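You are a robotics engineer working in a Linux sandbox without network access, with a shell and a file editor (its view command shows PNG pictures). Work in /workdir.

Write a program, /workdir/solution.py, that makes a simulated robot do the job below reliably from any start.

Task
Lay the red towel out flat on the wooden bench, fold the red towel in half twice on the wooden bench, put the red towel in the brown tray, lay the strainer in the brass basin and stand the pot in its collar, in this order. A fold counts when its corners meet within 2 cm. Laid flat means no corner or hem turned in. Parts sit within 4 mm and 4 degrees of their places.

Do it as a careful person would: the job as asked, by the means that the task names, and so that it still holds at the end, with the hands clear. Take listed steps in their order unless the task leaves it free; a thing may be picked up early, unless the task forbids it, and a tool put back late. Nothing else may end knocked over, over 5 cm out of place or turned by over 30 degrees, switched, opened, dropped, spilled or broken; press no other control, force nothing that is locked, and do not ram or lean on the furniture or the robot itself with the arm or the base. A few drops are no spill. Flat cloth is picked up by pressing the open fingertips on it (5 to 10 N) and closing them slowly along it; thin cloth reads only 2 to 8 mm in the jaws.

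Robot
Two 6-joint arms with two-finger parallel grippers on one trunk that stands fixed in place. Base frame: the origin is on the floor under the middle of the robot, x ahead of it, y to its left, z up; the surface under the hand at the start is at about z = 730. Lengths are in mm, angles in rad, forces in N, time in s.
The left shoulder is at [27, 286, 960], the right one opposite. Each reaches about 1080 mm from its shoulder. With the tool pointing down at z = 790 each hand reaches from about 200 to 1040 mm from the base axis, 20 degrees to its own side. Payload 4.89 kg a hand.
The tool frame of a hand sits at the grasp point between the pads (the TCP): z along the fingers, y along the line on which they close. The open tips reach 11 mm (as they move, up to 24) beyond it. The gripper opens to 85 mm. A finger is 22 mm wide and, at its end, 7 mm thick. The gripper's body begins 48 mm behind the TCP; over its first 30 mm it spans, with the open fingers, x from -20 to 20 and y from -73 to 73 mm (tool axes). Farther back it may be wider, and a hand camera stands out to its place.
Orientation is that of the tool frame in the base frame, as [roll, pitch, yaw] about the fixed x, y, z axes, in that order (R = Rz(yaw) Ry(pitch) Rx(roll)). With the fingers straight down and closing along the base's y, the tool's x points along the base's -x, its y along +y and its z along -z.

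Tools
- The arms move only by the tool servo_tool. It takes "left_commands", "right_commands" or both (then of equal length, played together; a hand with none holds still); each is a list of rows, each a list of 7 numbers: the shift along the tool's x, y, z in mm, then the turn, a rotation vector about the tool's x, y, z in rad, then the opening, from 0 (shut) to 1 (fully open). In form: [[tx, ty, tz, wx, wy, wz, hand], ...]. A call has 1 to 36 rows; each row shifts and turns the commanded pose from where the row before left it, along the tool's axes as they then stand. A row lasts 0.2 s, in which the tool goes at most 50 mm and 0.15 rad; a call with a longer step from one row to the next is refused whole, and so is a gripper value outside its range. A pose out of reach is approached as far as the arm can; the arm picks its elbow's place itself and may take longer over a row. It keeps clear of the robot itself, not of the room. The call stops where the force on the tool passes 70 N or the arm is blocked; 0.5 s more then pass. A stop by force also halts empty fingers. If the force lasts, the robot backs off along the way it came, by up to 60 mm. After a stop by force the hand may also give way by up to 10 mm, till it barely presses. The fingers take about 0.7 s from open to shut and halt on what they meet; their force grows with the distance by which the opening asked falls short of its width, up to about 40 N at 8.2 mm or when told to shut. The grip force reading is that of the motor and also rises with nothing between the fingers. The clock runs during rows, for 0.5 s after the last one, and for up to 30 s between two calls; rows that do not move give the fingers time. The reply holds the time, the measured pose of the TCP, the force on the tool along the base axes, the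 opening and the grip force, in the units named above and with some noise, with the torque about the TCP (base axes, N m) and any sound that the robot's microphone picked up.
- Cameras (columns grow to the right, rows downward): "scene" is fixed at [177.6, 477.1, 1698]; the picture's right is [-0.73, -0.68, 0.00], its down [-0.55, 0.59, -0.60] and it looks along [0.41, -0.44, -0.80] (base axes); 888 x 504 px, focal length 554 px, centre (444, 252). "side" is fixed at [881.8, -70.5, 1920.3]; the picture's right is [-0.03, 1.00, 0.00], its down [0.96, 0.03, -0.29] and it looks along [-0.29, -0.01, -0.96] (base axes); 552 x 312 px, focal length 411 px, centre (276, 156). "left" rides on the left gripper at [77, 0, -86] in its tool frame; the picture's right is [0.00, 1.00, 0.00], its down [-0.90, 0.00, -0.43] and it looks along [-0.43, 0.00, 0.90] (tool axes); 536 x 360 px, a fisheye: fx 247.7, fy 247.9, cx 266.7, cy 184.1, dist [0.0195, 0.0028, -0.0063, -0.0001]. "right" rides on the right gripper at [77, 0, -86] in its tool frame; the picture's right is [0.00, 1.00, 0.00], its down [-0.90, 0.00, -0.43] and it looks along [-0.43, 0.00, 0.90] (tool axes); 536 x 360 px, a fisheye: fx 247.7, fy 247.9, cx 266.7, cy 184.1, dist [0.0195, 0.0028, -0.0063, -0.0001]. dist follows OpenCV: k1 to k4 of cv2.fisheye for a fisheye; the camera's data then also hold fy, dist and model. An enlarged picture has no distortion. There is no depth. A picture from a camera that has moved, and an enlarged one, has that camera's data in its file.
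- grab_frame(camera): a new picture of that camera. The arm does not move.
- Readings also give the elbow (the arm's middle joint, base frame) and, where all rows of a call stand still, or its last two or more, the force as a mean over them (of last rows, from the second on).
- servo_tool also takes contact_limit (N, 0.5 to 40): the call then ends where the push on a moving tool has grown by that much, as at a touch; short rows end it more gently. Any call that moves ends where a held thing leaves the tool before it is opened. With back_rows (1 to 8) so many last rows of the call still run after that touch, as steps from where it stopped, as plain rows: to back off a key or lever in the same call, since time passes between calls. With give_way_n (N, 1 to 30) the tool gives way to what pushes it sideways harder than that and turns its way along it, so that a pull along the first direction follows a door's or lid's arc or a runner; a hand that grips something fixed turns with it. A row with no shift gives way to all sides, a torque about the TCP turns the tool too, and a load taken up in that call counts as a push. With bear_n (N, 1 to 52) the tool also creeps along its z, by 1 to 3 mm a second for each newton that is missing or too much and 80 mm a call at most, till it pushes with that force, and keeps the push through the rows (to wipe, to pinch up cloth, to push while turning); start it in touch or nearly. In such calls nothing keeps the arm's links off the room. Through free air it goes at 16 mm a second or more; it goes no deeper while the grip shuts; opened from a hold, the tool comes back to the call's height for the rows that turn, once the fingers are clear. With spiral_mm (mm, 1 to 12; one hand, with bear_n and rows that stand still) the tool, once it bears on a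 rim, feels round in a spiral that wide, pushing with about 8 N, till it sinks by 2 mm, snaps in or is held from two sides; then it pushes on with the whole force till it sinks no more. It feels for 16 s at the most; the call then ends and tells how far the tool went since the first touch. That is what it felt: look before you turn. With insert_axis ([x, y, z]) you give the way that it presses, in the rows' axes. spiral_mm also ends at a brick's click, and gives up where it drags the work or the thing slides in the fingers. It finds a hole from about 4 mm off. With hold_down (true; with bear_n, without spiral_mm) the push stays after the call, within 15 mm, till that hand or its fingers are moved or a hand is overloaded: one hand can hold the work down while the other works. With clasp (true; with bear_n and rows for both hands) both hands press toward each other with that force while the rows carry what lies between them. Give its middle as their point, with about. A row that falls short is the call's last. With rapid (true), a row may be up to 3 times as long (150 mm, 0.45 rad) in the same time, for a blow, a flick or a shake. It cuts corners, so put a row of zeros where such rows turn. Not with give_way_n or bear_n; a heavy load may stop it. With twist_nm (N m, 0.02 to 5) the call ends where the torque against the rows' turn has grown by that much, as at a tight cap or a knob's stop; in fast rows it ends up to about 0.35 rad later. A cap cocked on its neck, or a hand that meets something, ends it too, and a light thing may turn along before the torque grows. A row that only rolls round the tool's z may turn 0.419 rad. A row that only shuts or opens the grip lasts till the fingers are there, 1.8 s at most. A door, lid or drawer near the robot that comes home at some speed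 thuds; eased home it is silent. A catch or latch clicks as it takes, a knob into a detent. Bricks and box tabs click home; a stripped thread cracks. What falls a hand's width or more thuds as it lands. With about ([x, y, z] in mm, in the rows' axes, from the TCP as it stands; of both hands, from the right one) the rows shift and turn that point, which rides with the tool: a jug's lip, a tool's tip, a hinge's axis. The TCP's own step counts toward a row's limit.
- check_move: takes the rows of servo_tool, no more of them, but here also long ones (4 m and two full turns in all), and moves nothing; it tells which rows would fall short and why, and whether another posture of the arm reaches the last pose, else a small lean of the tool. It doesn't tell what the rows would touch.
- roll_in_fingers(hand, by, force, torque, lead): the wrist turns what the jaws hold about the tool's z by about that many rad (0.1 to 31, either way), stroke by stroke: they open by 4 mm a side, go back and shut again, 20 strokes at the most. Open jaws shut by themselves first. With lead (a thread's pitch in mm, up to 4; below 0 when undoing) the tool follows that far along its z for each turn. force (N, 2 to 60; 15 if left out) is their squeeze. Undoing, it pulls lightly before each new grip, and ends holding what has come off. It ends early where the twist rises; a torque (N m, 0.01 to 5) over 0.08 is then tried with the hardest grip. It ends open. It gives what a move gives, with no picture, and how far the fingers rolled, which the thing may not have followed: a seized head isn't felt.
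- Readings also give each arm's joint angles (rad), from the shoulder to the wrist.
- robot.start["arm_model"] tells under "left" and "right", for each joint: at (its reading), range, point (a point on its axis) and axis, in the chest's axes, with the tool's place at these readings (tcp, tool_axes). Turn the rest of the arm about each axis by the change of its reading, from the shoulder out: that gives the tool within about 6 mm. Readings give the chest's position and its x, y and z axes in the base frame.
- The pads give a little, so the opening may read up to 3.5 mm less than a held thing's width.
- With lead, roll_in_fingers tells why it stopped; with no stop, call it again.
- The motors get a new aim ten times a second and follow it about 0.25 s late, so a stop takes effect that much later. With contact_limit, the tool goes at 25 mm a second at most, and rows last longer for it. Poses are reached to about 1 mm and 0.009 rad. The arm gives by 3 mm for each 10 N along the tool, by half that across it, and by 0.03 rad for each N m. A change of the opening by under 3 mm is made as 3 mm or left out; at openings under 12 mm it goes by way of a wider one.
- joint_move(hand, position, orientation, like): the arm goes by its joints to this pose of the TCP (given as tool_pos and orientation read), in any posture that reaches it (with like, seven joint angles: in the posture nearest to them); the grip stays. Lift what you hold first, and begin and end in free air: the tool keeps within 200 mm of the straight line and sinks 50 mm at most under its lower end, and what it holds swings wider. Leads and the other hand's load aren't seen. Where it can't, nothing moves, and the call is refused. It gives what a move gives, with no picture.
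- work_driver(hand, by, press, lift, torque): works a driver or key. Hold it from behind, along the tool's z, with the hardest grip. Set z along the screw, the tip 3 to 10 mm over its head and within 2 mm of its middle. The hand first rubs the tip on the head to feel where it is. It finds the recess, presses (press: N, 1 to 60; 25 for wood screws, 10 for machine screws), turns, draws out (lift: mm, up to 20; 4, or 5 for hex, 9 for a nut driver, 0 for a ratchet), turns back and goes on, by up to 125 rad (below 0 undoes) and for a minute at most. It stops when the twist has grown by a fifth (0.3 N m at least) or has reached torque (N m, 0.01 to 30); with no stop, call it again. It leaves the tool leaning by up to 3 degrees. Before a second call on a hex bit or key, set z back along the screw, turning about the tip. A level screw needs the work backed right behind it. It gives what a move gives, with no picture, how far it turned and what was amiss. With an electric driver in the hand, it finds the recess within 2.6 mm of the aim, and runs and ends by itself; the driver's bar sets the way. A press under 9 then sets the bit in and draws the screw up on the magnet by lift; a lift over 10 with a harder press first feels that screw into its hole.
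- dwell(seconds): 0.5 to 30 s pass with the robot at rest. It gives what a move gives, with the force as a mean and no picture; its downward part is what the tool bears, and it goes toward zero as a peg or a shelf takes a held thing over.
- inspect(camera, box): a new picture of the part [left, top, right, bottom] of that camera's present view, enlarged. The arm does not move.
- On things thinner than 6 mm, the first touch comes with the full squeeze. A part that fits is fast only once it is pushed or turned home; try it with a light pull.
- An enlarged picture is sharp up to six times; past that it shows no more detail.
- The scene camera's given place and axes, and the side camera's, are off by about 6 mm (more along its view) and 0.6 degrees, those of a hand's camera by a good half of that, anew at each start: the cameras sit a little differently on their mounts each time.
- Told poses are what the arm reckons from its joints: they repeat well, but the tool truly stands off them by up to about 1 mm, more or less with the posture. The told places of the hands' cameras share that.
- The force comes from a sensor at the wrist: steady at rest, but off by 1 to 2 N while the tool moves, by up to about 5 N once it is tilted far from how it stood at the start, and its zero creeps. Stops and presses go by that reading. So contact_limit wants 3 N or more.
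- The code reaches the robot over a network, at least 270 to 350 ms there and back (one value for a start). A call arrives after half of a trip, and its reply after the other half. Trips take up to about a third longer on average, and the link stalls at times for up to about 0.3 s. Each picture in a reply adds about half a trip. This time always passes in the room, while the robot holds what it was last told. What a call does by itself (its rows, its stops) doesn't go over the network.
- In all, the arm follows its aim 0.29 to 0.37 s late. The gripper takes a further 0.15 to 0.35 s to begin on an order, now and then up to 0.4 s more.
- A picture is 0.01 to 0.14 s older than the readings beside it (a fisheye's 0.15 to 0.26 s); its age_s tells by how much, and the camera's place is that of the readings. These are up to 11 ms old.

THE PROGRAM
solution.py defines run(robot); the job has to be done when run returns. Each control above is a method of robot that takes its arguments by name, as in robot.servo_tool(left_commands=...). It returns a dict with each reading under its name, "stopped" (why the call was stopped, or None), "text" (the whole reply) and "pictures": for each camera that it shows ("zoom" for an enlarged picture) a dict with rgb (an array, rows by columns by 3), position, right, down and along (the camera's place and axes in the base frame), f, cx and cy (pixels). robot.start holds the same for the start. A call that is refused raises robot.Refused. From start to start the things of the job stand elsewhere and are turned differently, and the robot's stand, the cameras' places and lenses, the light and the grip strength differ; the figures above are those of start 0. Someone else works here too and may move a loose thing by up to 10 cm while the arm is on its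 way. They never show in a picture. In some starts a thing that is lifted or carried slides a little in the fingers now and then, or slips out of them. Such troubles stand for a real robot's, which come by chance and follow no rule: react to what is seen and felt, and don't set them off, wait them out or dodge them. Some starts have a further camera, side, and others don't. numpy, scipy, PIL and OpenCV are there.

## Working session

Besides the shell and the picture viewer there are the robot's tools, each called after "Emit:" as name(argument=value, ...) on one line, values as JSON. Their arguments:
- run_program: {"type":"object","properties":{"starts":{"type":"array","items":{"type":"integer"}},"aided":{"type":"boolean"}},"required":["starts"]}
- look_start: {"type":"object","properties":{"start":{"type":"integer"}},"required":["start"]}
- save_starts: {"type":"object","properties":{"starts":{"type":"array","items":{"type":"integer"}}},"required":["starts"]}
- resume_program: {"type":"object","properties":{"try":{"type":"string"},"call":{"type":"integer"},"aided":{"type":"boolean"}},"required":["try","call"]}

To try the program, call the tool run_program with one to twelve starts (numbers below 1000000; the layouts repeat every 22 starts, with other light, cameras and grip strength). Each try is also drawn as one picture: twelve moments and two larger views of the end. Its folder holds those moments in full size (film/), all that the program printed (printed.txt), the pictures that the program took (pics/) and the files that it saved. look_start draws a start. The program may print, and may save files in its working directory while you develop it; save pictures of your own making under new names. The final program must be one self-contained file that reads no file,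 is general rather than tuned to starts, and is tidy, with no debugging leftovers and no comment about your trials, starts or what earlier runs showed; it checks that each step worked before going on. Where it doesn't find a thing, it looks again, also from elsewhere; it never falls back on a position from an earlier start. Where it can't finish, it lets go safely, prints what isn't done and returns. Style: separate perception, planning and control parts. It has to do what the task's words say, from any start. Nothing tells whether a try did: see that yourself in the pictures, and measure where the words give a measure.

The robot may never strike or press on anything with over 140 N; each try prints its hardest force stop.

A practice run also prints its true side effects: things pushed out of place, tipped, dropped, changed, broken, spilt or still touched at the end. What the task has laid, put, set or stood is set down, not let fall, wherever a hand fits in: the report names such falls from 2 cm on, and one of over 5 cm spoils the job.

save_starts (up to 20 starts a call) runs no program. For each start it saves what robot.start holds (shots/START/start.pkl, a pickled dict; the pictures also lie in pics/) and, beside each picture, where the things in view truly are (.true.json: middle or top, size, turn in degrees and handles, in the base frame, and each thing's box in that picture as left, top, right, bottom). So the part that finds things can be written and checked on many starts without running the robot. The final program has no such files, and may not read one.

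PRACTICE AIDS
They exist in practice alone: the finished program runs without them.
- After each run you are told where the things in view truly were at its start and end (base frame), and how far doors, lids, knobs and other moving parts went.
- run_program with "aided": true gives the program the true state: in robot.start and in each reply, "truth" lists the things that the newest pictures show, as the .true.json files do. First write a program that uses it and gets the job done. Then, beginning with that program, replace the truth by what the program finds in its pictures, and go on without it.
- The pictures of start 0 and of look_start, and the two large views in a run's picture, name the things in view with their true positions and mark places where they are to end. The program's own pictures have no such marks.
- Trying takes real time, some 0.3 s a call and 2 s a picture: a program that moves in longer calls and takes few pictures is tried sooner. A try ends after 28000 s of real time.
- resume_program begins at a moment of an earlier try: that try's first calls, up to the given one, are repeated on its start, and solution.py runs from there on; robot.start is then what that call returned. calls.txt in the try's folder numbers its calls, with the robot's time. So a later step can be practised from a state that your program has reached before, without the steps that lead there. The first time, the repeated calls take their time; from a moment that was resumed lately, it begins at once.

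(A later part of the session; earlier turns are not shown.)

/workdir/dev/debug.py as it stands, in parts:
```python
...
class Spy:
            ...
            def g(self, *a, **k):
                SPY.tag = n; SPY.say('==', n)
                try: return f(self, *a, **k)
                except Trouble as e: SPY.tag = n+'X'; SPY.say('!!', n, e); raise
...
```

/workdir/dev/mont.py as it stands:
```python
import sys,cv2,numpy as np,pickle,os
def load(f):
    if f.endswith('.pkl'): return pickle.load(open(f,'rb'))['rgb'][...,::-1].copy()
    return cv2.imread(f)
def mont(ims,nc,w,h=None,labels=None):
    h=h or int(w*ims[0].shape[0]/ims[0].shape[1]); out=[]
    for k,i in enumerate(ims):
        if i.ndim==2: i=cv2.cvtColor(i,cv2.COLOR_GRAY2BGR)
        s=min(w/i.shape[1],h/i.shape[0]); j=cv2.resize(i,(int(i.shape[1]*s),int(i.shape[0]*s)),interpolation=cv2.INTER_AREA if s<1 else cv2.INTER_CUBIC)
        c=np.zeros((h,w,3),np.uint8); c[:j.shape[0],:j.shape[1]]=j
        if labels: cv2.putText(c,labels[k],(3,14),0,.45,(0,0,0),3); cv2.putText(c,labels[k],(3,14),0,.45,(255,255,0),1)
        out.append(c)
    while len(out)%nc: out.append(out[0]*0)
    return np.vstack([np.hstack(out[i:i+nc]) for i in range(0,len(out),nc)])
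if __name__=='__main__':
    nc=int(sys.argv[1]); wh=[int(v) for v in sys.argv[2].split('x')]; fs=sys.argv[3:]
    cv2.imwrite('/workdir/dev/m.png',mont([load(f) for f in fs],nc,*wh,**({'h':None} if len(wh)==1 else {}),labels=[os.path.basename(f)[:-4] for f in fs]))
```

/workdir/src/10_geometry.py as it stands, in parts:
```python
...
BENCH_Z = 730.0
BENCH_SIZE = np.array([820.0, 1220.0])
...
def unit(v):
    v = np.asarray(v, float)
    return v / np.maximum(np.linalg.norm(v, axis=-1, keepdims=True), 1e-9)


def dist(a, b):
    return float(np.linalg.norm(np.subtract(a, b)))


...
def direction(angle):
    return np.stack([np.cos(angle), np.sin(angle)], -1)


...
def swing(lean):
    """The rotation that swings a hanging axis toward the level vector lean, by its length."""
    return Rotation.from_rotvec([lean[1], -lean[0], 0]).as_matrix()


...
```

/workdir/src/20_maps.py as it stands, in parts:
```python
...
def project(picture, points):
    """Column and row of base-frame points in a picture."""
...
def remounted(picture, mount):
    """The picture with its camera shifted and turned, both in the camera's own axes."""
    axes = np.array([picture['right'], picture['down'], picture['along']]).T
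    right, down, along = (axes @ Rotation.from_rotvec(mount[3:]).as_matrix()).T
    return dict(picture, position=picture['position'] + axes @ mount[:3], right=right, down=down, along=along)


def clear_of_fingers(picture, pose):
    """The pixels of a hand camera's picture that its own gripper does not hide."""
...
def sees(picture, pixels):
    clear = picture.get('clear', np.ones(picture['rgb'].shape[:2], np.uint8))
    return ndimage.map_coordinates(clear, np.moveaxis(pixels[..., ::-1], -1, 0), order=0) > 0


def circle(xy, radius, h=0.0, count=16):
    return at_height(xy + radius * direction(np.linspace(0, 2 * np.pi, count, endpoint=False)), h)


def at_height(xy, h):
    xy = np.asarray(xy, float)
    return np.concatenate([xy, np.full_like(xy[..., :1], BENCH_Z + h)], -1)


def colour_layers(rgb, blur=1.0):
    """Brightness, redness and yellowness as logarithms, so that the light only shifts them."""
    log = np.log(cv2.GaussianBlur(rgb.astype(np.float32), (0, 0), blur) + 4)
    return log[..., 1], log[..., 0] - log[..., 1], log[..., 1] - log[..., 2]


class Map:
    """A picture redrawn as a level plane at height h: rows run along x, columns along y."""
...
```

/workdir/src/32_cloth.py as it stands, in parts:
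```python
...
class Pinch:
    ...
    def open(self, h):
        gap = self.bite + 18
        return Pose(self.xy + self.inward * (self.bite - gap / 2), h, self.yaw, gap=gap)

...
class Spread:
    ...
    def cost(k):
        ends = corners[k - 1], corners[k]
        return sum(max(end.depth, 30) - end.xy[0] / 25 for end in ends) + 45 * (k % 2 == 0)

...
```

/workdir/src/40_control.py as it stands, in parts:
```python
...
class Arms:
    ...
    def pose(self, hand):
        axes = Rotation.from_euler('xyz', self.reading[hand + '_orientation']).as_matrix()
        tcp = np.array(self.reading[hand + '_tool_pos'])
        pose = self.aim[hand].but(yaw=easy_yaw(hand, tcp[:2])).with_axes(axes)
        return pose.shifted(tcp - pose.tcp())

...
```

View /workdir/dev/m1.png

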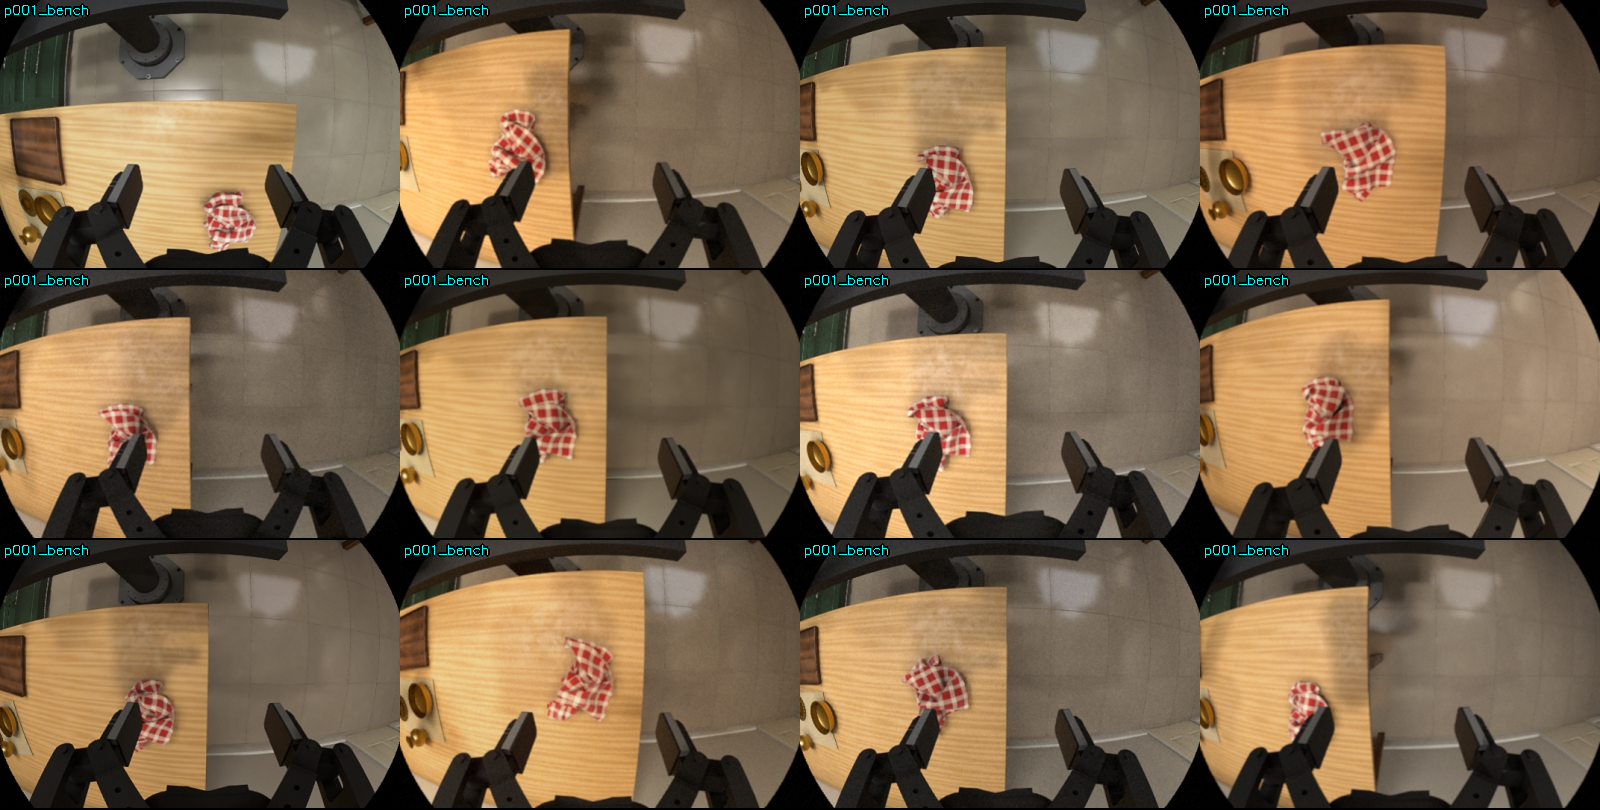

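View /workdir/dev/m.png

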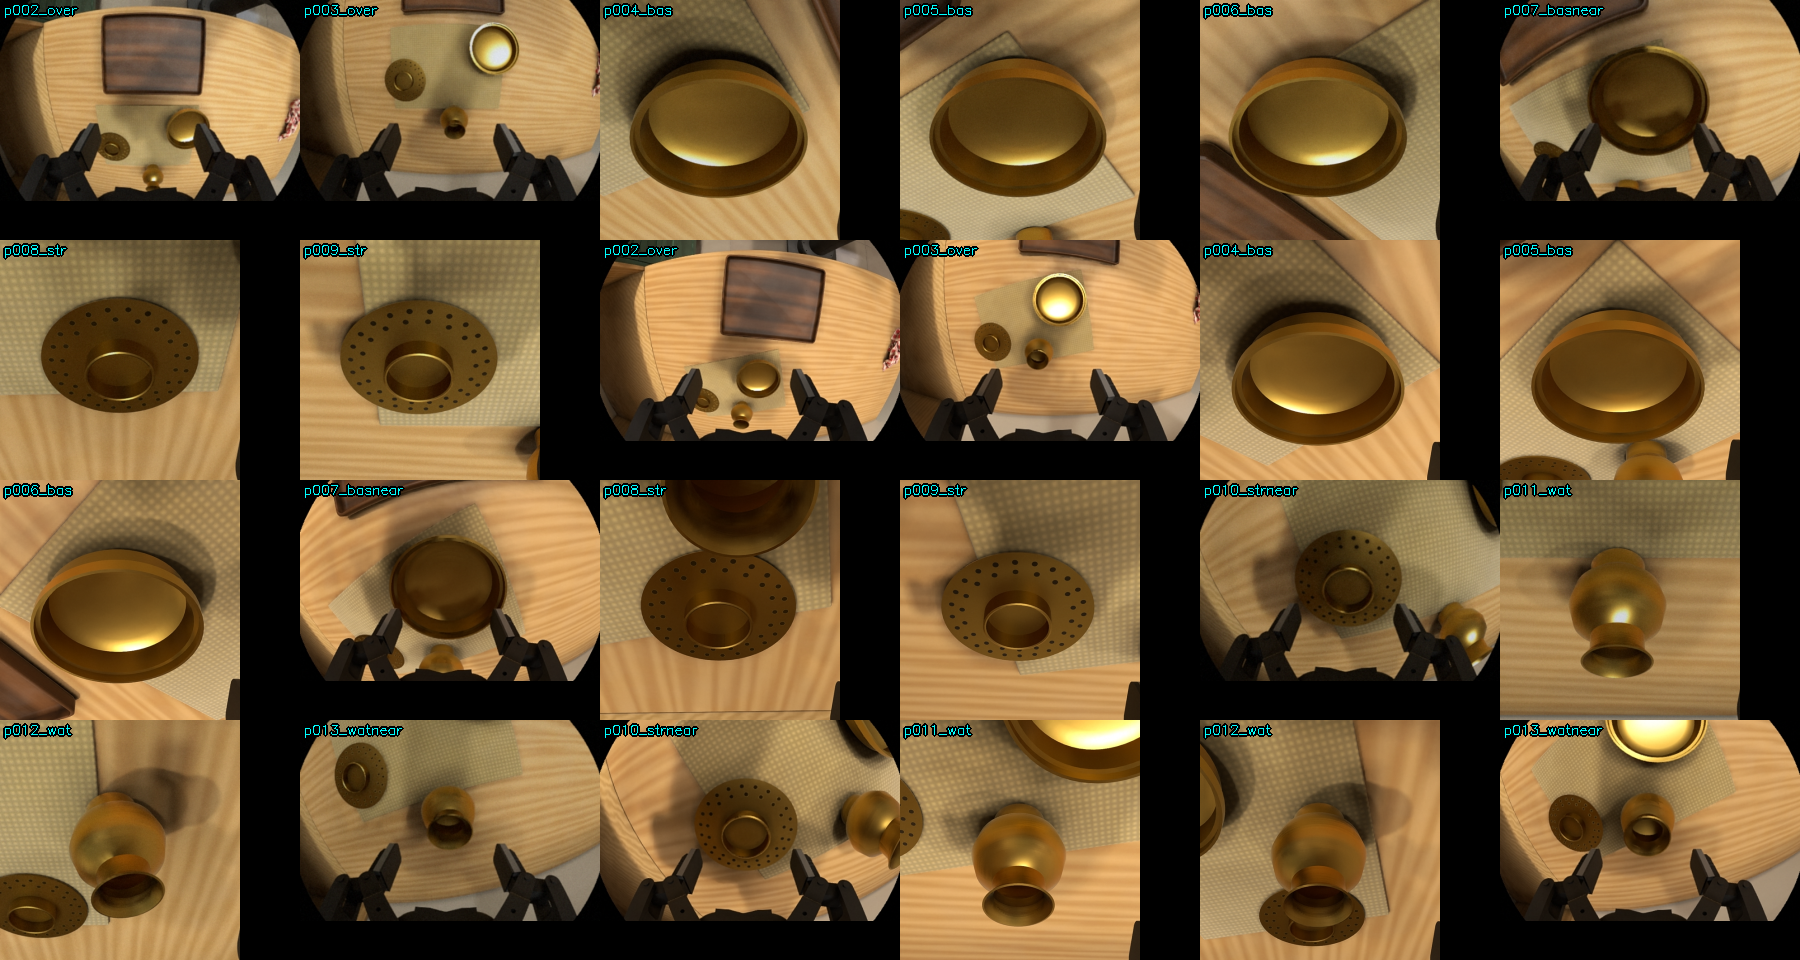

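```bash
cd /workdir && cat > src/21_bench.py <<'EOF'
# ---------------------------------------------------------------------------
# Perception: the bench and the tray
# ---------------------------------------------------------------------------

@dataclass
class Bench:
    low: np.ndarray
    high: np.ndarray


def find_bench(picture):
    """The bench by its near left corner: wood within it, floor beyond. None if that is not in view."""
    view = Map(picture, picture['position'][:2] - 400, picture['position'][:2] + 400, res=4.0, h=0.0)
    warmth = view.red + view.yellow + 0.3 * view.light
    levels = np.percentile(warmth[view.seen], [15, 90])
    wood = np.sign(warmth - levels.mean()) * view.seen
    within = np.cumsum(np.cumsum(wood[::-1], 0)[::-1], 1)
    cell = np.unravel_index(np.argmax(within), within.shape)
    if 2 * within[cell] - wood.sum() < 0.6 * view.seen.sum() or not 5 < min(cell) <= max(cell) < len(wood) - 5:
        return None
    low = view.place(cell) - [0, BENCH_SIZE[1]]
    return Bench(low, low + BENCH_SIZE)


@dataclass
class Tray:
    xy: np.ndarray
    yaw: float
    SIZE = np.array([230.0, 290.0])
    RIM = 22.0

    def axes(self):
        return direction(self.yaw + np.array([0, np.pi / 2]))

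    def clearance(self, xy):
        """How far these points are outside the tray."""
        return (abs((xy - self.xy) @ self.axes().T) - self.SIZE / 2).max(-1)


def find_tray(picture, bench):
    view = Map(picture, bench.low - 30, bench.high, res=2.0, h=Tray.RIM)
    light, _, yellow = view.wood()
    dark = (light - view.light) + 3 * (yellow - view.yellow) > 0.9
    matches = {yaw: view.best_match(dark, Tray(np.zeros(2), yaw).clearance) for yaw in np.arange(-0.8, 0.8, 0.02)}
    yaw = max(matches, key=lambda yaw: matches[yaw][0])
    score, xy = matches[yaw]
    return Tray(xy, yaw) if score > 0.5 else None


EOF
python3 - <<'EOF'
s=open('/workdir/src/20_maps.py').read().rstrip('\n')
s+='''

    def best_match(self, mask, clearance):
        """How well, up to 1, and where a shape fits the mask. clearance tells how far points are outside it."""
        steps = np.arange(-200, 201, self.res)
        outside = clearance(np.stack(np.meshgrid(steps, steps, indexing='ij'), -1))
        body, rim, round_it = outside < 0, abs(outside + 6) < 6, abs(outside - 7) < 6
        kernel = 0.25 * body / body.sum() + 0.25 * rim / rim.sum() - 0.5 * round_it / round_it.sum()
        score = cv2.filter2D((2 * mask.astype(np.float32) - 1) * self.seen, -1, kernel, borderType=cv2.BORDER_CONSTANT)
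        return score.max(), self.place(np.unravel_index(np.argmax(score), score.shape))


'''
open('/workdir/src/20_maps.py','w').write(s)
EOF
cat > src/24_brass.py <<'EOF'
# ---------------------------------------------------------------------------
# Perception: the brass parts
# ---------------------------------------------------------------------------

@dataclass(frozen=True)
class Part:
    """A round part. profile: radius and height, from the foot up. seat: the height at which it bears the next."""
    name: str
    profile: tuple
    seat: float = 0.0
    foot: tuple = (0.0, 0.0, 0.0)
    lean: tuple = (0.0, 0.0)

    @property
    def height(self):
        return self.profile[-1][1]

    @property
    def xy(self):
        return self.on_axis(max(self.profile)[1])[:2]

    def place(self, points):
        return self.foot + points @ swing(self.lean).T

    def on_axis(self, height):
        return self.place(np.array([0, 0, height]))

    def clearance(self, xy):
        return np.linalg.norm(xy - self.xy, axis=-1) - max(self.profile)[0]

    def moved(self, change):
        return replace(self, foot=self.foot + change[:3], lean=self.lean + change[3:5])

    def rings(self):
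        profile = np.vstack([np.linspace(a, b, int(dist(a, b) / 4) + 1, endpoint=False)
                             for a, b in zip(self.profile, self.profile[1:])] + [self.profile[-1]])
        return np.array([circle(np.zeros(2), radius, height - BENCH_Z, 90) for radius, height in profile])


BASIN = Part('basin', ((58, 0), (66, 30), (69.5, 31), (69.5, 40)), seat=32.0)
STRAINER = Part('strainer', ((65, 0), (65, 2), (28.6, 2), (28.6, 18)), seat=3.0)
POT = Part('pot', ((24, 0), (24, 17), (35, 28), (40, 44), (36, 60), (21, 74), (21, 88), (27, 96)))


def spot_part(picture, bench, part):
    """The part roughly where a picture from above shows it, or None."""
    view = Map(picture, bench.low, bench.high, res=2.0, h=max(part.profile)[1] + 4)
    brass = ndimage.binary_fill_holes((view.yellow > view.wood()[2] + 0.25) | (view.rgb[..., 1] > 228))
    score, xy = view.best_match(brass, part.moved(-np.r_[part.foot, part.lean]).clearance)
    return replace(part, foot=at_height(xy, 4.0), lean=np.zeros(2)) if score > 0.6 else None


def silhouette(part, picture):
    """The part's points that make its outline in a picture: in its own frame, in pixels, and the way out there."""
    rings = part.rings()
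    pixels = project(picture, part.place(rings))
    outward = unit(np.roll(pixels, 1, 1) - np.roll(pixels, -1, 1))[..., ::-1] * [1, -1]
    outward *= np.sign((outward * (pixels - pixels.mean(1, keepdims=True))).sum(-1, keepdims=True))
    fine = (pixels - pixels.min((0, 1))) * 980 / np.ptp(pixels, axis=(0, 1)).max() + 10.5
    body = np.zeros((1000, 1000), np.uint8)
    for band in zip(fine, fine[1:]):
        cv2.fillConvexPoly(body, cv2.convexHull(np.vstack(band).astype(np.int32)), 1)
    column, row = np.moveaxis((fine + 2 * outward).astype(int), -1, 0)
    keep = (body[row, column] == 0) & sees(picture, pixels + 4 * outward) & sees(picture, pixels - 4 * outward)
    return rings[keep], pixels[keep], outward[keep]


def brass_edges(picture, pixels, outward, reach):
    """How far outward of these pixels, within reach, the brass ends, and whether it is seen to end at all."""
    yellow = colour_layers(picture['rgb'])[2]
    yellow = np.clip(yellow - np.percentile(yellow[picture['clear'] > 0], 40), 0.1, 0.7)
    steps = np.arange(-reach - 3, reach + 3.1, 0.5)
    line = (pixels[:, None] + steps[:, None] * outward[:, None]).astype(np.float32)

    def slope(layer, blur):
        return ndimage.gaussian_filter1d(cv2.remap(layer, line, None, cv2.INTER_LINEAR), blur, axis=1, order=1)

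    fall = -slope(yellow, 3) * sees(picture, line + 3 * outward[:, None]) * (1 - 0.4 * abs(steps) / steps[-1])
    rough = steps[np.argmax(fall, 1)]
    change = (slope(picture['rgb'].astype(np.float32), 1.5) ** 2).sum(-1) * (abs(steps - rough[:, None]) < 3.1)
    return (change ** 2 @ steps) / ((change ** 2).sum(1) + 1e-9), fall.max(1) > 0.02


def fit_part(part, pictures, reach=14.0, with_mount=False):
    """Move the part till its outline lies on the brass in all pictures; with_mount, the camera on its hand too.

    Returns the part, the share of its outline that was found, and the change of the mount.
    """
    leeway = np.array([10, 10, 5, 0.1, 0.1] + with_mount * [3.5, 3.5, 3.5, 0.006, 0.006, 0.006])
    change, count = np.zeros(len(leeway)), 0

    def state(change):
        return part.moved(change), [remounted(picture, change[5:]) if with_mount else picture for picture in pictures]

    def misses(change, matches):
        moved, views = state(change)
        return np.concatenate([((project(view, moved.place(points)) - edge) * weight).sum(1)
                               for view, (points, edge, weight) in zip(views, matches)])

    for span in (reach, reach, reach / 2, 3.0, 2.0):
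        (moved, views), matches, count = state(change), [], 0
        for view in views:
            size = dist(view['position'], moved.on_axis(moved.height / 2)) / view['f']
            points, pixels, outward = silhouette(moved, view)
            if len(points) < 20:
                return part, 0.0, 0 * change[5:]
            offset, found = brass_edges(view, pixels, outward, span / size)
            matches.append((points[found], (pixels + offset[:, None] * outward)[found], size * outward[found]))
            count += len(points)
        change = optimize.least_squares(lambda x: np.r_[misses(x, matches), 0.6 * x / leeway], change,
                                        loss='cauchy', f_scale=span / 5, x_scale=leeway, max_nfev=15).x
    return part.moved(change), (abs(misses(change, matches)) < 0.9).sum() / count, change[5:]


EOF
cat > dev/t_br1.py <<'EOF'
import sys,glob,os,pickle,time
for f in sorted(glob.glob('/workdir/src/*.py')): exec(open(f).read())
sys.path.insert(0,'/workdir/dev')
from mont import mont
np.set_printoptions(precision=1,suppress=True,linewidth=200)
class R: pass
def L(f,hand='right'):
    p=pickle.load(open(f,'rb')); r=R(); r.start=p['state']; a=Arms(r,None)
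    p['clear']=clear_of_fingers(p,a.pose(hand)); return p
NAMES={'basin':'brass basin','strainer':'brass strainer','pot':'brass water pot'}
def over(part,p):
    im=p['rgb'][...,::-1].copy(); _,px,o=silhouette(part,p)
    for q in px: cv2.circle(im,tuple((q*16).astype(int).tolist()),10,(255,255,0),-1,cv2.LINE_AA,4)
    return im
if __name__=='__main__':
  for d in sorted(glob.glob('runs/030_*')):
    P=[L(f,'left' if 'bench' in f else 'right') for f in sorted(glob.glob(d+'/p*.pkl'))]; T=P[-1]['truth']; t0=time.time()
    b=find_bench(P[0]); tr=find_tray(P[1],b)
    print(d[9:],'bench',(b.low+b.high)/2-T['wooden bench']['top'][:2],'tray',tr and (tr.xy-T['brown tray']['centre'][:2], round(np.degrees(tr.yaw)-90-T['brown tray']['yaw'])),end=' ')
    for part in (BASIN,STRAINER,POT):
        q=spot_part(P[2],b,part); print(part.name,q and q.xy-T[NAMES[part.name]]['centre'][:2],end=' ')
    print(round(time.time()-t0,1))
EOF
python3 dev/t_br1.py
```

```text
start26 bench [-15.5  16.1] tray (array([-4.5, -1.9]), 0) basin [-4.5  0.1] strainer [-2.5 -3.9] pot [-1.5 -0.9] 1.4
start29 bench [-16.8   9.7] tray (array([-5.8,  4.7]), 0) basin [-2.8  0.7] strainer [-5.8  2.7] pot [-3.8  1.7] 1.3
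start30 bench [-13.5   9.6] tray (array([-4.5,  2.6]), 1) basin [ 0.5 -0.4] strainer [-3.5 -4.4] pot [-4.5 -4.4] 1.3
start32 bench [-13.5   9.7] tray (array([-7.5,  7.7]), 1) basin [-6.5 -3.3] strainer [-5.5 -3.3] pot [-5.5 -1.3] 1.4
start35 bench [-10.1  15.7] tray (array([4.9, 0.7]), 1) basin [ 0.9 -7.3] strainer [-0.1 -2.3] pot [ 3.9 -2.3] 1.4
start37 bench [-10.7   8.5] tray (array([ 1.3, -1.5]), -1) basin [-2.7  1.5] strainer [-0.7 -1.5] pot [-0.7 -2.5] 1.3
start39 bench [-16.5  13.2] tray (array([ 5.5, -0.8]), 1) basin [ 5.5 -2.8] strainer [ 2.5 -3.8] pot [ 1.5 -0.8] 1.4
start42 bench [-12.2  11.3] tray (array([ 2.8, -5.7]), -1) basin [ 0.8 -2.7] strainer [ 0.8 -1.7] pot [-1.2 -1.7] 1.4
start45 bench [-12.1  13.4] tray (array([6.9, 1.4]), 1) basin [ 5.9 -2.6] strainer [ 7.9 -3.6] pot [ 7.9 -2.6] 1.3
start49 bench [-8.   9.6] tray (array([-1. , 10.6]), 2) basin [-5.  -1.4] strainer [-4.   0.6] pot [-1.  -1.4] 1.3
start50 bench [-6.6  8.9] tray (array([-6.6, -5.1]), 1) basin [-5.6 -5.1] strainer [-6.6 -9.1] pot [-4.6 -9.1] 1.3
start63 bench [-15.5   9.4] tray (array([ 3.5, -5.6]), 0) basin [ 3.5 -4.6] strainer [ 2.5 -7.6] pot [ 7.5 -5.6] 1.3
```

```bash
cd /workdir && cat > dev/t_br2.py <<'EOF'
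exec(open('dev/t_br1.py').read().split("if __name__")[0])
ims=[]; E=[]; FITS=[]
for d in sorted(glob.glob('runs/030_*')):
    P=[L(f,'left' if 'bench' in f else 'right') for f in sorted(glob.glob(d+'/p*.pkl'))]; T=P[-1]['truth']; t0=time.time()
    b=find_bench(P[0]); print(d[9:],end=' ')
    for part,views in ((BASIN,P[3:7]),(STRAINER,P[7:10]),(POT,P[10:13])):
        if part is BASIN:
            q,s,m=fit_part(spot_part(P[2],b,part),views,with_mount=True); print(m[:3],m[3:]*1000,end=' ')
            views=[remounted(v,m) for v in views]
        else:
            views=[remounted(v,m) for v in views]; q,s,_=fit_part(spot_part(remounted(P[2],m),b,part),views)
        t=T[NAMES[part.name]]; e=q.on_axis(q.height/2)-t['centre']; E.append(e); FITS.append((q,views,t))
        print('|',e,'%.1f/%d %.2f'%(np.degrees(np.hypot(*q.lean)),t['tilt'],s),end=' ')
        if d.endswith('45'): ims+=[over(q,v) for v in views[-3:]]
    print(round(time.time()-t0,1))
E=np.array(E).reshape(-1,3,3); print(E.mean(0),E.std(0))
cv2.imwrite('dev/m.png',mont(ims,3,536,536))
EOF
python3 dev/t_br2.py
```

```text
start26 [10.7 -7.2 10.5] [  0.6 -45.9  48.9] | [ -0.2  -1.5 -11.6] 0.1/0 0.75 | [ -0.1  -1.6 -10.4] 0.5/0 0.67 | [  0.4  -0.6 -11.1] 0.0/0 0.68 0.7
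start29 [17.3  0.4  9.1] [  3.8 -69.9  63.7] | [ 0.5  0.8 -6.8] 0.3/0 0.72 | [ 0.1  1.4 -5.6] 0.1/0 0.69 | [-0.3  1.3 -6. ] 0.1/0 0.67 0.7
start30 [ 3.8  1.7 -0.9] [-6.3 -4.9  0.2] | [-0.5  0.8  1.7] 0.3/0 0.83 | [-0.3  1.   3.4] 0.2/0 0.89 | [-0.9  0.5  1.9] 8.8/9 0.86 0.7
start32 [  0.7 -10.2  16.4] [-1.8  1.4 -1.8] | [ -0.9   1.1 -19.1] 5.5/5 0.69 | [ -0.2   1.2 -18.1] 0.4/0 0.70 | [  0.    1.2 -19.2] 0.2/0 0.69 0.8
start35 [  3.8   0.5 -11.2] [-0.5 -4.5  1.4] | [1.1 0.8 1.8] 0.2/0 0.84 | [0.4 0.1 2.9] 4.1/4 0.94 | [1.  0.3 1.9] 0.5/0 0.92 0.7
start37 [10.8 -5.2  7.4] [  4.2 -40.5  47.7] | [  0.3   0.2 -10. ] 0.4/0 0.73 | [ 1.   0.1 -8.8] 0.2/0 0.68 | [ 0.4 -0.2 -9.6] 12.6/13 0.63 0.7
start39 [ 0.9 -3.6 -4.8] [ 1.1 -2.8 -3.9] | [-0.4  0.4  2.1] 0.4/0 0.82 | [-1.6 -0.3  2.9] 3.9/4 0.91 | [-0.8  0.   2.9] 11.1/11 0.83 0.7
start42 [ 2.  -1.6 -7. ] [ 0.8 -6.4  0.7] | [0.1 0.1 0.5] 0.5/0 0.81 | [-0.5 -0.1  2.4] 0.2/0 0.88 | [-0.3 -0.1  0.9] 12.6/13 0.81 0.7
start45 [ 6.  -4.3 -6.6] [ 2.3 -9.6  7.6] | [0.6 1.2 1. ] 0.2/0 0.79 | [0.1 1.  2.7] 0.1/0 0.86 | [0.3 1.4 1.5] 0.8/0 0.77 0.7
start49 [ 3.7  0.5 -6.3] [ -3.6 -14.6  -0.5] | [ 0.5 -0.7  0.1] 0.0/0 0.79 | [-0.   0.2  2.1] 0.2/0 0.88 | [ 0.  -0.5  0.3] 0.5/0 0.86 0.7
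start50 [20.9 -2.1 13. ] [  3.3 -56.8  58.5] | [-1.2  0.1 -8.3] 0.1/0 0.73 | [-1.3  0.4 -7. ] 0.3/0 0.70 | [-1.9  0.  -7.8] 0.2/0 0.68 0.8
start63 [ 2.  -2.4 -0.6] [-1.4  3.7  1. ] | [1.  0.2 3.2] 0.3/0 0.84 | [0.6 0.1 4.5] 0.3/0 0.93 | [ 1.2 -0.1  3.5] 0.6/0 0.87 0.7
[[ 0.1  0.3 -3.8]
 [-0.2  0.3 -2.4]
 [-0.1  0.3 -3.4]] [[0.7 0.7 6.9]
 [0.7 0.8 7. ]
 [0.8 0.7 6.9]]
```

View /workdir/dev/m.png

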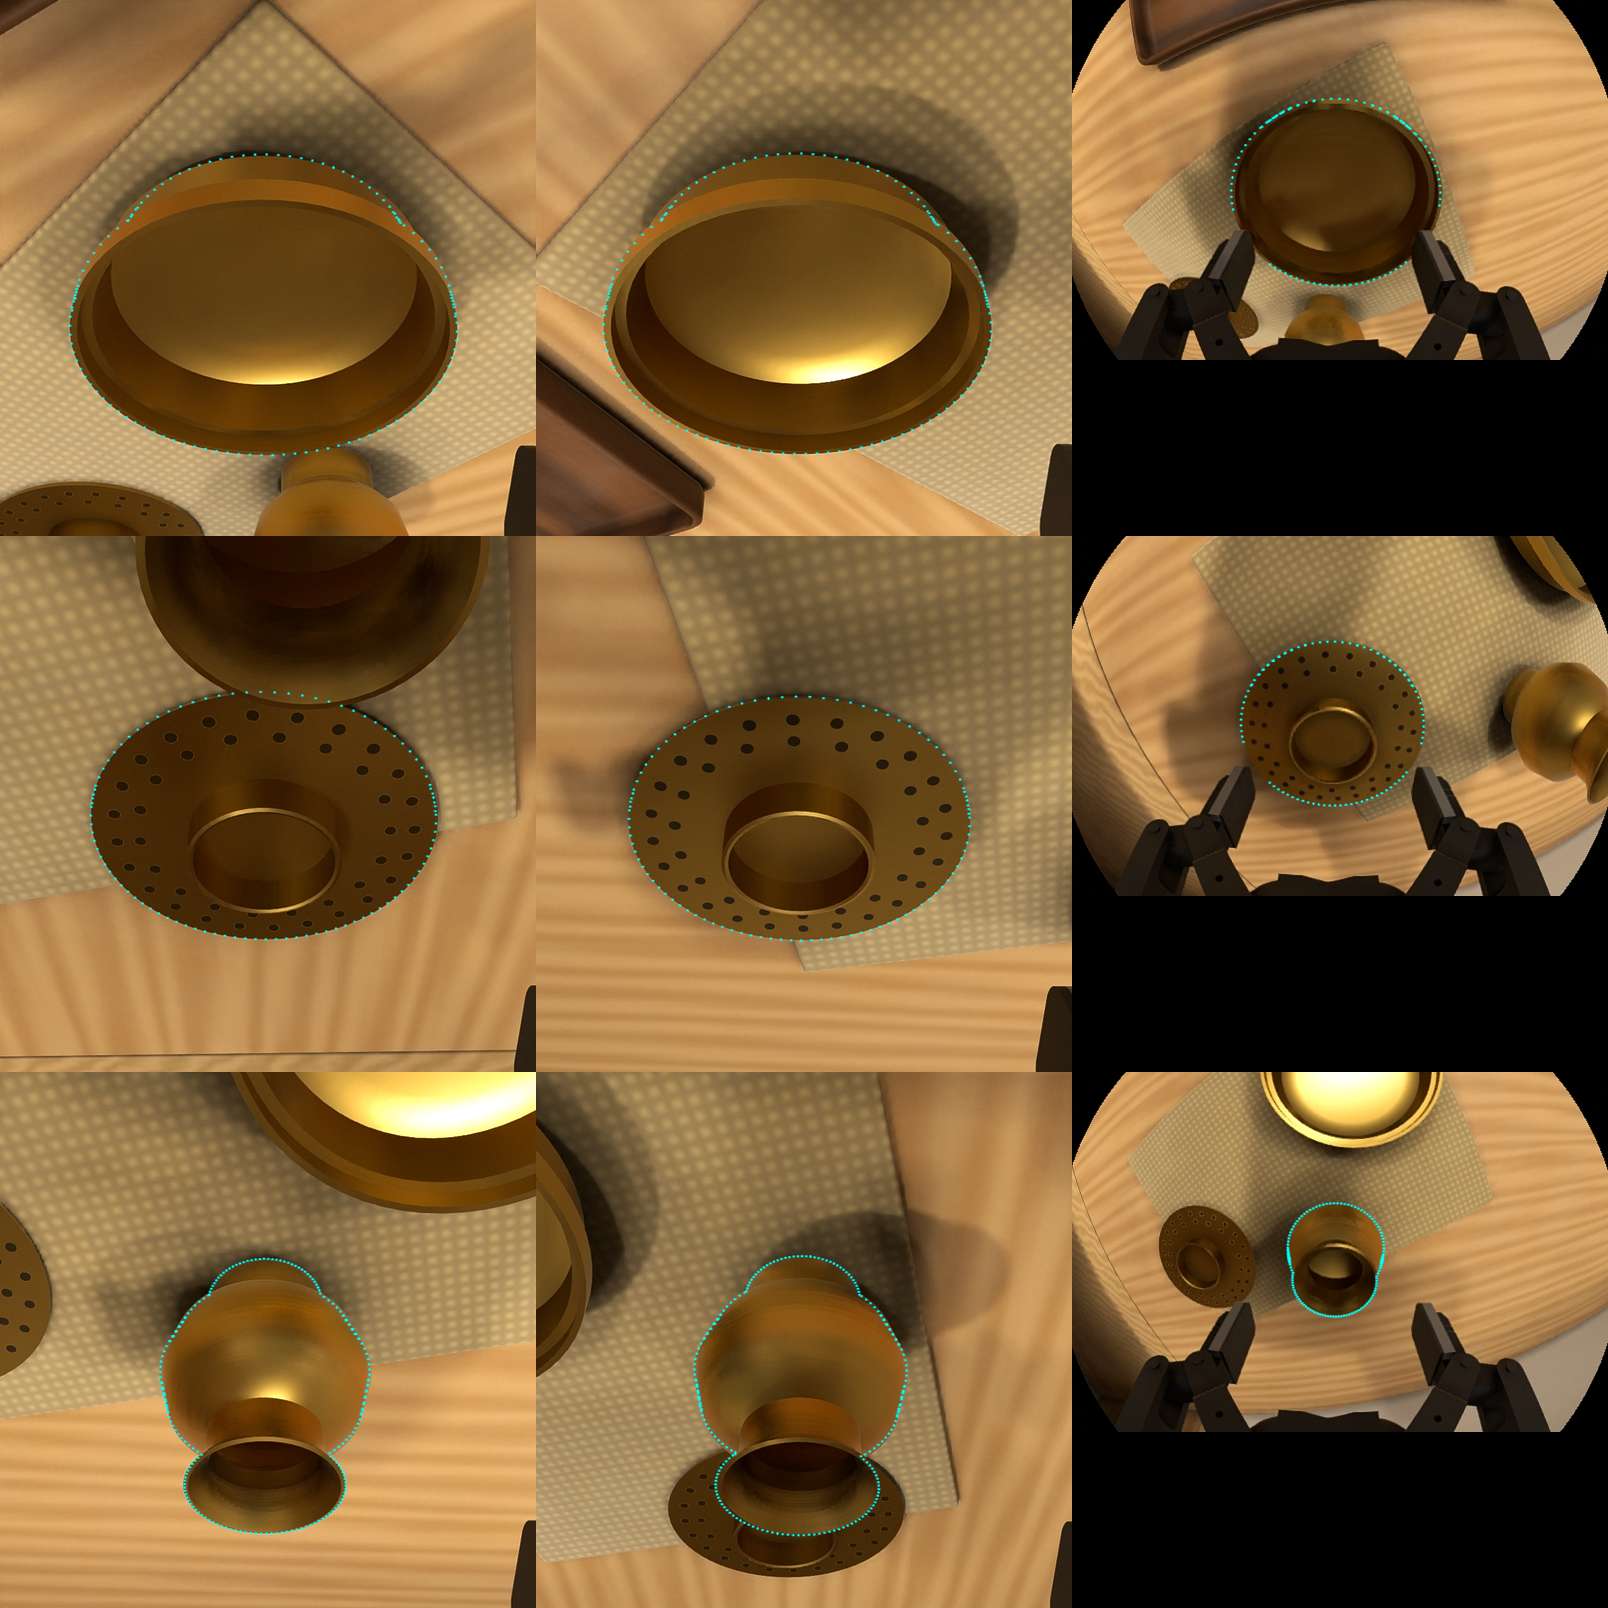

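```bash
cd /workdir && python3 - <<'EOF'
s=open('src/24_brass.py').read()
s=s.replace("""        change = optimize.least_squares(lambda x: np.r_[misses(x, matches), 0.6 * x / leeway], change,
                                        loss='cauchy', f_scale=span / 5, x_scale=leeway, max_nfev=15).x
""","""        change = optimize.least_squares(cost, change, args=(matches, span / 3), x_scale=leeway, max_nfev=15).x
""").replace("""    for span in (reach""","""    def cost(change, matches, outlier):
        return np.r_[outlier * np.arctan(misses(change, matches) / outlier), change / leeway]

    for span in (reach""").replace("((58, 0), (66, 30), (69.5, 31), (69.5, 40))","((57, 0), (62, 4), (66, 28), (69.5, 31), (69.5, 40))")
s=s.replace("((24, 0), (24, 17), (35, 28), (40, 44), (36, 60), (21, 74), (21, 88), (27, 96))","((22, 0), (24, 3), (24, 17), (35, 28), (40, 44), (36, 60), (21, 74), (21, 88), (27, 96))")
open('src/24_brass.py','w').write(s)
EOF
cat > dev/t_br3.py <<'EOF'
exec(open('dev/t_br1.py').read().split("if __name__")[0])
D=[]
for d in sorted(glob.glob('runs/030_*')):
    P=[L(f,'left' if 'bench' in f else 'right') for f in sorted(glob.glob(d+'/p*.pkl'))]; D.append(P)
shapes=[BASIN,STRAINER,POT]; S=[]
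for P in D:
    b=find_bench(P[0]); q,s,m=fit_part(spot_part(P[2],b,BASIN),P[3:7],with_mount=True); qs=[q]
    for part,views in ((STRAINER,P[7:10]),(POT,P[10:13])): qs.append(fit_part(spot_part(remounted(P[2],m),b,part),[remounted(v,m) for v in views])[0])
    S.append([m,qs])
prof=[np.array(s.profile,float) for s in shapes]; prof0=[p.copy() for p in prof]; off=np.cumsum([0]+[p.size for p in prof]); NP=off[-1]
for it in range(7):
    rows=[];rhs=[]; N=NP+21*len(D); RES=[]
    for i,(P,(m,qs)) in enumerate(zip(D,S)):
        base=NP+21*i
        for k,views in enumerate((P[3:7],P[7:10],P[10:13])):
            q=qs[k]=replace(qs[k],profile=tuple(map(tuple,prof[k])))
            for vi,v0 in enumerate(views):
                v=remounted(v0,m); size=dist(v['position'],q.on_axis(q.height/2))/v['f']
                pts,px,o=silhouette(q,v); of,fd=brass_edges(v,px,o,2.5/size); pts,px,o,of=pts[fd],px[fd],o[fd],of[fd]*size
                J=np.zeros((len(pts),N)); g=lambda vv,qq,pp: ((project(vv,qq.place(pp))-px)*o).sum(1)*size/1e-4
                for j in range(6): J[:,base+j]=g(remounted(v0,m+1e-4*np.eye(6)[j]),q,pts)
                for j in range(5): J[:,base+6+5*k+j]=g(v,q.moved(1e-4*np.eye(5)[j]),pts)
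                dr=g(v,q,pts+1e-4*unit(pts*[1,1,0])); dz=g(v,q,pts+[0,0,1e-4]); rz=np.c_[np.hypot(*pts[:,:2].T),pts[:,2]]
                a,bb=prof[k][:-1],prof[k][1:]; t=np.clip(((rz[:,None]-a)*(bb-a)).sum(-1)/((bb-a)**2).sum(-1),0,1); sg=np.argmin(np.linalg.norm(a+t[...,None]*(bb-a)-rz[:,None],axis=-1),1); ar=np.arange(len(pts)); t=t[ar,sg]
                for s_,w in ((sg,1-t),(sg+1,t)): J[ar,off[k]+2*s_]+=w*dr; J[ar,off[k]+2*s_+1]+=w*dz
                w=1/(1+(of/.6)**2); rows.append(J*w[:,None]); rhs.append(of*w); RES.append((k,vi,np.median(of),np.median(abs(of))))
            t=P[-1]['truth'][NAMES[q.name]]
            if t['tilt']==0: r=np.zeros((1,N)); r[0,base+6+5*k+2]=3; rows.append(r); rhs.append([3*(735-q.foot[2])])
        lee=np.array([3.5]*3+[.006]*3); r=np.zeros((6,N)); r[:,base:base+6]=np.diag(1/lee); rows.append(r); rhs.append(-m/lee)
    w=np.concatenate([np.ones_like(p).ravel()*.3 for p in prof])
    for k in range(3): w[off[k]+1]=100; w[off[k+1]-1]=100
    r=np.zeros((NP,N)); r[:,:NP]=np.diag(w); rows.append(r); rhs.append(w*np.concatenate([(a-b).ravel() for a,b in zip(prof0,prof)]))
    A=np.vstack(rows); x=np.linalg.solve(A.T@A+np.diag(np.r_[np.ones(NP)*3,np.zeros(N-NP)]),A.T@np.concatenate(rhs))
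    for k in range(3): prof[k]+=x[off[k]:off[k+1]].reshape(-1,2)
    for i,s in enumerate(S):
        b=NP+21*i; s[0]=s[0]+x[b:b+6]; s[1]=[q.moved(x[b+6+5*k:b+11+5*k]) for k,q in enumerate(s[1])]
for p in prof: print(tuple(map(tuple,p.round(1).tolist())))
RES=np.array(RES).reshape(12,10,4); print((RES[:,:,2]*100).round()); print((RES[:,:,3]*100).round().mean(0))
for P,(m,qs) in zip(D,S):
    print(m[:3],m[3:]*1e3,*[(q.on_axis(q.height/2)-P[-1]['truth'][NAMES[q.name]]['centre'],'%.1f'%np.degrees(np.hypot(*q.lean))) for q in qs])
EOF
python3 dev/t_br3.py | sed 's/array//g'
```

```text
((56.8, 0.0), (61.5, 6.9), (68.1, 27.3), (68.4, 32.3), (69.2, 40.0))
((64.0, 0.0), (65.2, 2.8), (28.6, 2.0), (28.6, 18.0))
((23.2, -0.0), (23.2, 0.0), (25.2, 16.3), (35.6, 30.3), (39.9, 44.2), (36.5, 58.9), (21.0, 73.8), (20.7, 88.6), (26.9, 96.0))
[[ -4.   0.   0. -32.   5. -19.  19.  -4.  10. -11.]
 [ -1.  -3.  -2.  -3.  -2.  -7.   4.   1.   7. -39.]
 [ -7.  -7.  -2.  -4. -12.  -6.  22.  -4.   9. -16.]
 [  6.   5.   1. -22.  -3.  -1.  14.   7.   8.  -4.]
 [ -2.   2.  -7.  -6.  -3.   1.   3.  -5.   6.  -5.]
 [ -2.   2.  -9. -10.  -1.  -1.  13.  -6.   3.  -6.]
 [ -3.  -7.  -3.   3.   4. -13.  17.  -7.   9. -24.]
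 [ -6.  -5. -12.  -1.  -4.   1.   5.   2.  -0. -23.]
 [ -3.  -3.  -3.  -4.  -5. -10.  22.   3. -10.  -6.]
 [-12.  -4.   2.   3.  -2. -11.  13.   1.  -1. -25.]
 [  6.  -8.  12.  -1.  -6.  -1.   5.   0.   3. -17.]
 [  2. -11.  -1.  -3.  -2.  -2.   4.   1.   6. -20.]]
[17.  16.4 16.2 22.2  9.1 13.3 16.  14.5 17.9 31.8]
[-2.5  0.2  3.7] [-1.5 -0.3  2.9] (([-0.2, -1.7, -0.1]), '0.2') (([ 0.2, -1.8, -0.1]), '0.2') (([-0.1, -1. ,  0.2]), '0.2')
[0.1 4.9 5.4] [ 4.3 -8.6  2.7] (([ 0.4,  0.9, -0.1]), '0.1') (([ 0.3,  1.2, -0.2]), '0.2') (([-0.3,  1.1,  0.3]), '0.0')
[2.4 1.9 1.7] [-1.7  0.  -0.8] (([-0.6,  0.9, -0. ]), '0.1') (([-0. ,  0.7,  0.1]), '0.4') (([-1. ,  0.3, -0.2]), '8.8')
[2.8 3.8 4.1] [-1.7 -6.1  5. ] (([-0.8,  1. ,  0.4]), '5.4') (([-0.3,  1.1,  0.2]), '0.4') (([-0.1,  1.2, -0.1]), '0.1')
[ 3.5  1.1 -8.4] [ 5.  -3.6  1.7] (([ 1.1,  0.7, -0.1]), '0.2') (([ 0.9, -0.3, -0.4]), '4.5') (([1. , 0.3, 0.1]), '0.1')
[-1.8  3.5  1.7] [9.7 3.8 6.6] (([0.3, 0.1, 0.1]), '0.2') (([1.4, 0. , 0.1]), '0.2') (([ 0.5, -0. ,  0.4]), '12.5')
[ 0.4 -3.2 -2.1] [ 6.6 -1.4  0.1] (([-0.5,  0.2,  0. ]), '0.2') (([-1.2, -0.6, -0.4]), '4.3') (([-0.9, -0.1,  0.8]), '10.9')
[ 1.  -0.6 -4.9] [ 5.4 -3.2  3. ] (([ 0.1,  0. , -0.1]), '0.2') (([ 0.1, -0.4,  0. ]), '0.1') (([-0.3, -0.3, -0. ]), '12.5')
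[ 5.3 -3.4 -4.4] [ 7.4 -7.6  4.2] (([ 0.6,  1.2, -0.1]), '0.1') (([0.6, 0.9, 0.1]), '0.3') (([0.4, 1.2, 0.1]), '0.1')
[ 1.6  1.4 -4.7] [-0.7 -7.9 -3.6] (([ 0.5, -0.7, -0.1]), '0.2') (([ 0.5, -0.1,  0.3]), '0.4') (([-0.1, -0.8, -0.2]), '0.2')
[5.2 3.3 8.1] [ 3.9 -0.3  4.2] (([-1.2,  0.1, -0.1]), '0.1') (([-1. ,  0.2,  0. ]), '0.4') (([-1.7, -0.1,  0.1]), '0.0')
[ 2.3 -2.   2.9] [6.8 2.7 4.7] (([ 1.1,  0.2, -0. ]), '0.1') (([ 1.2, -0.1, -0.1]), '0.2') (([ 1.2, -0. ,  0.2]), '0.1')
```

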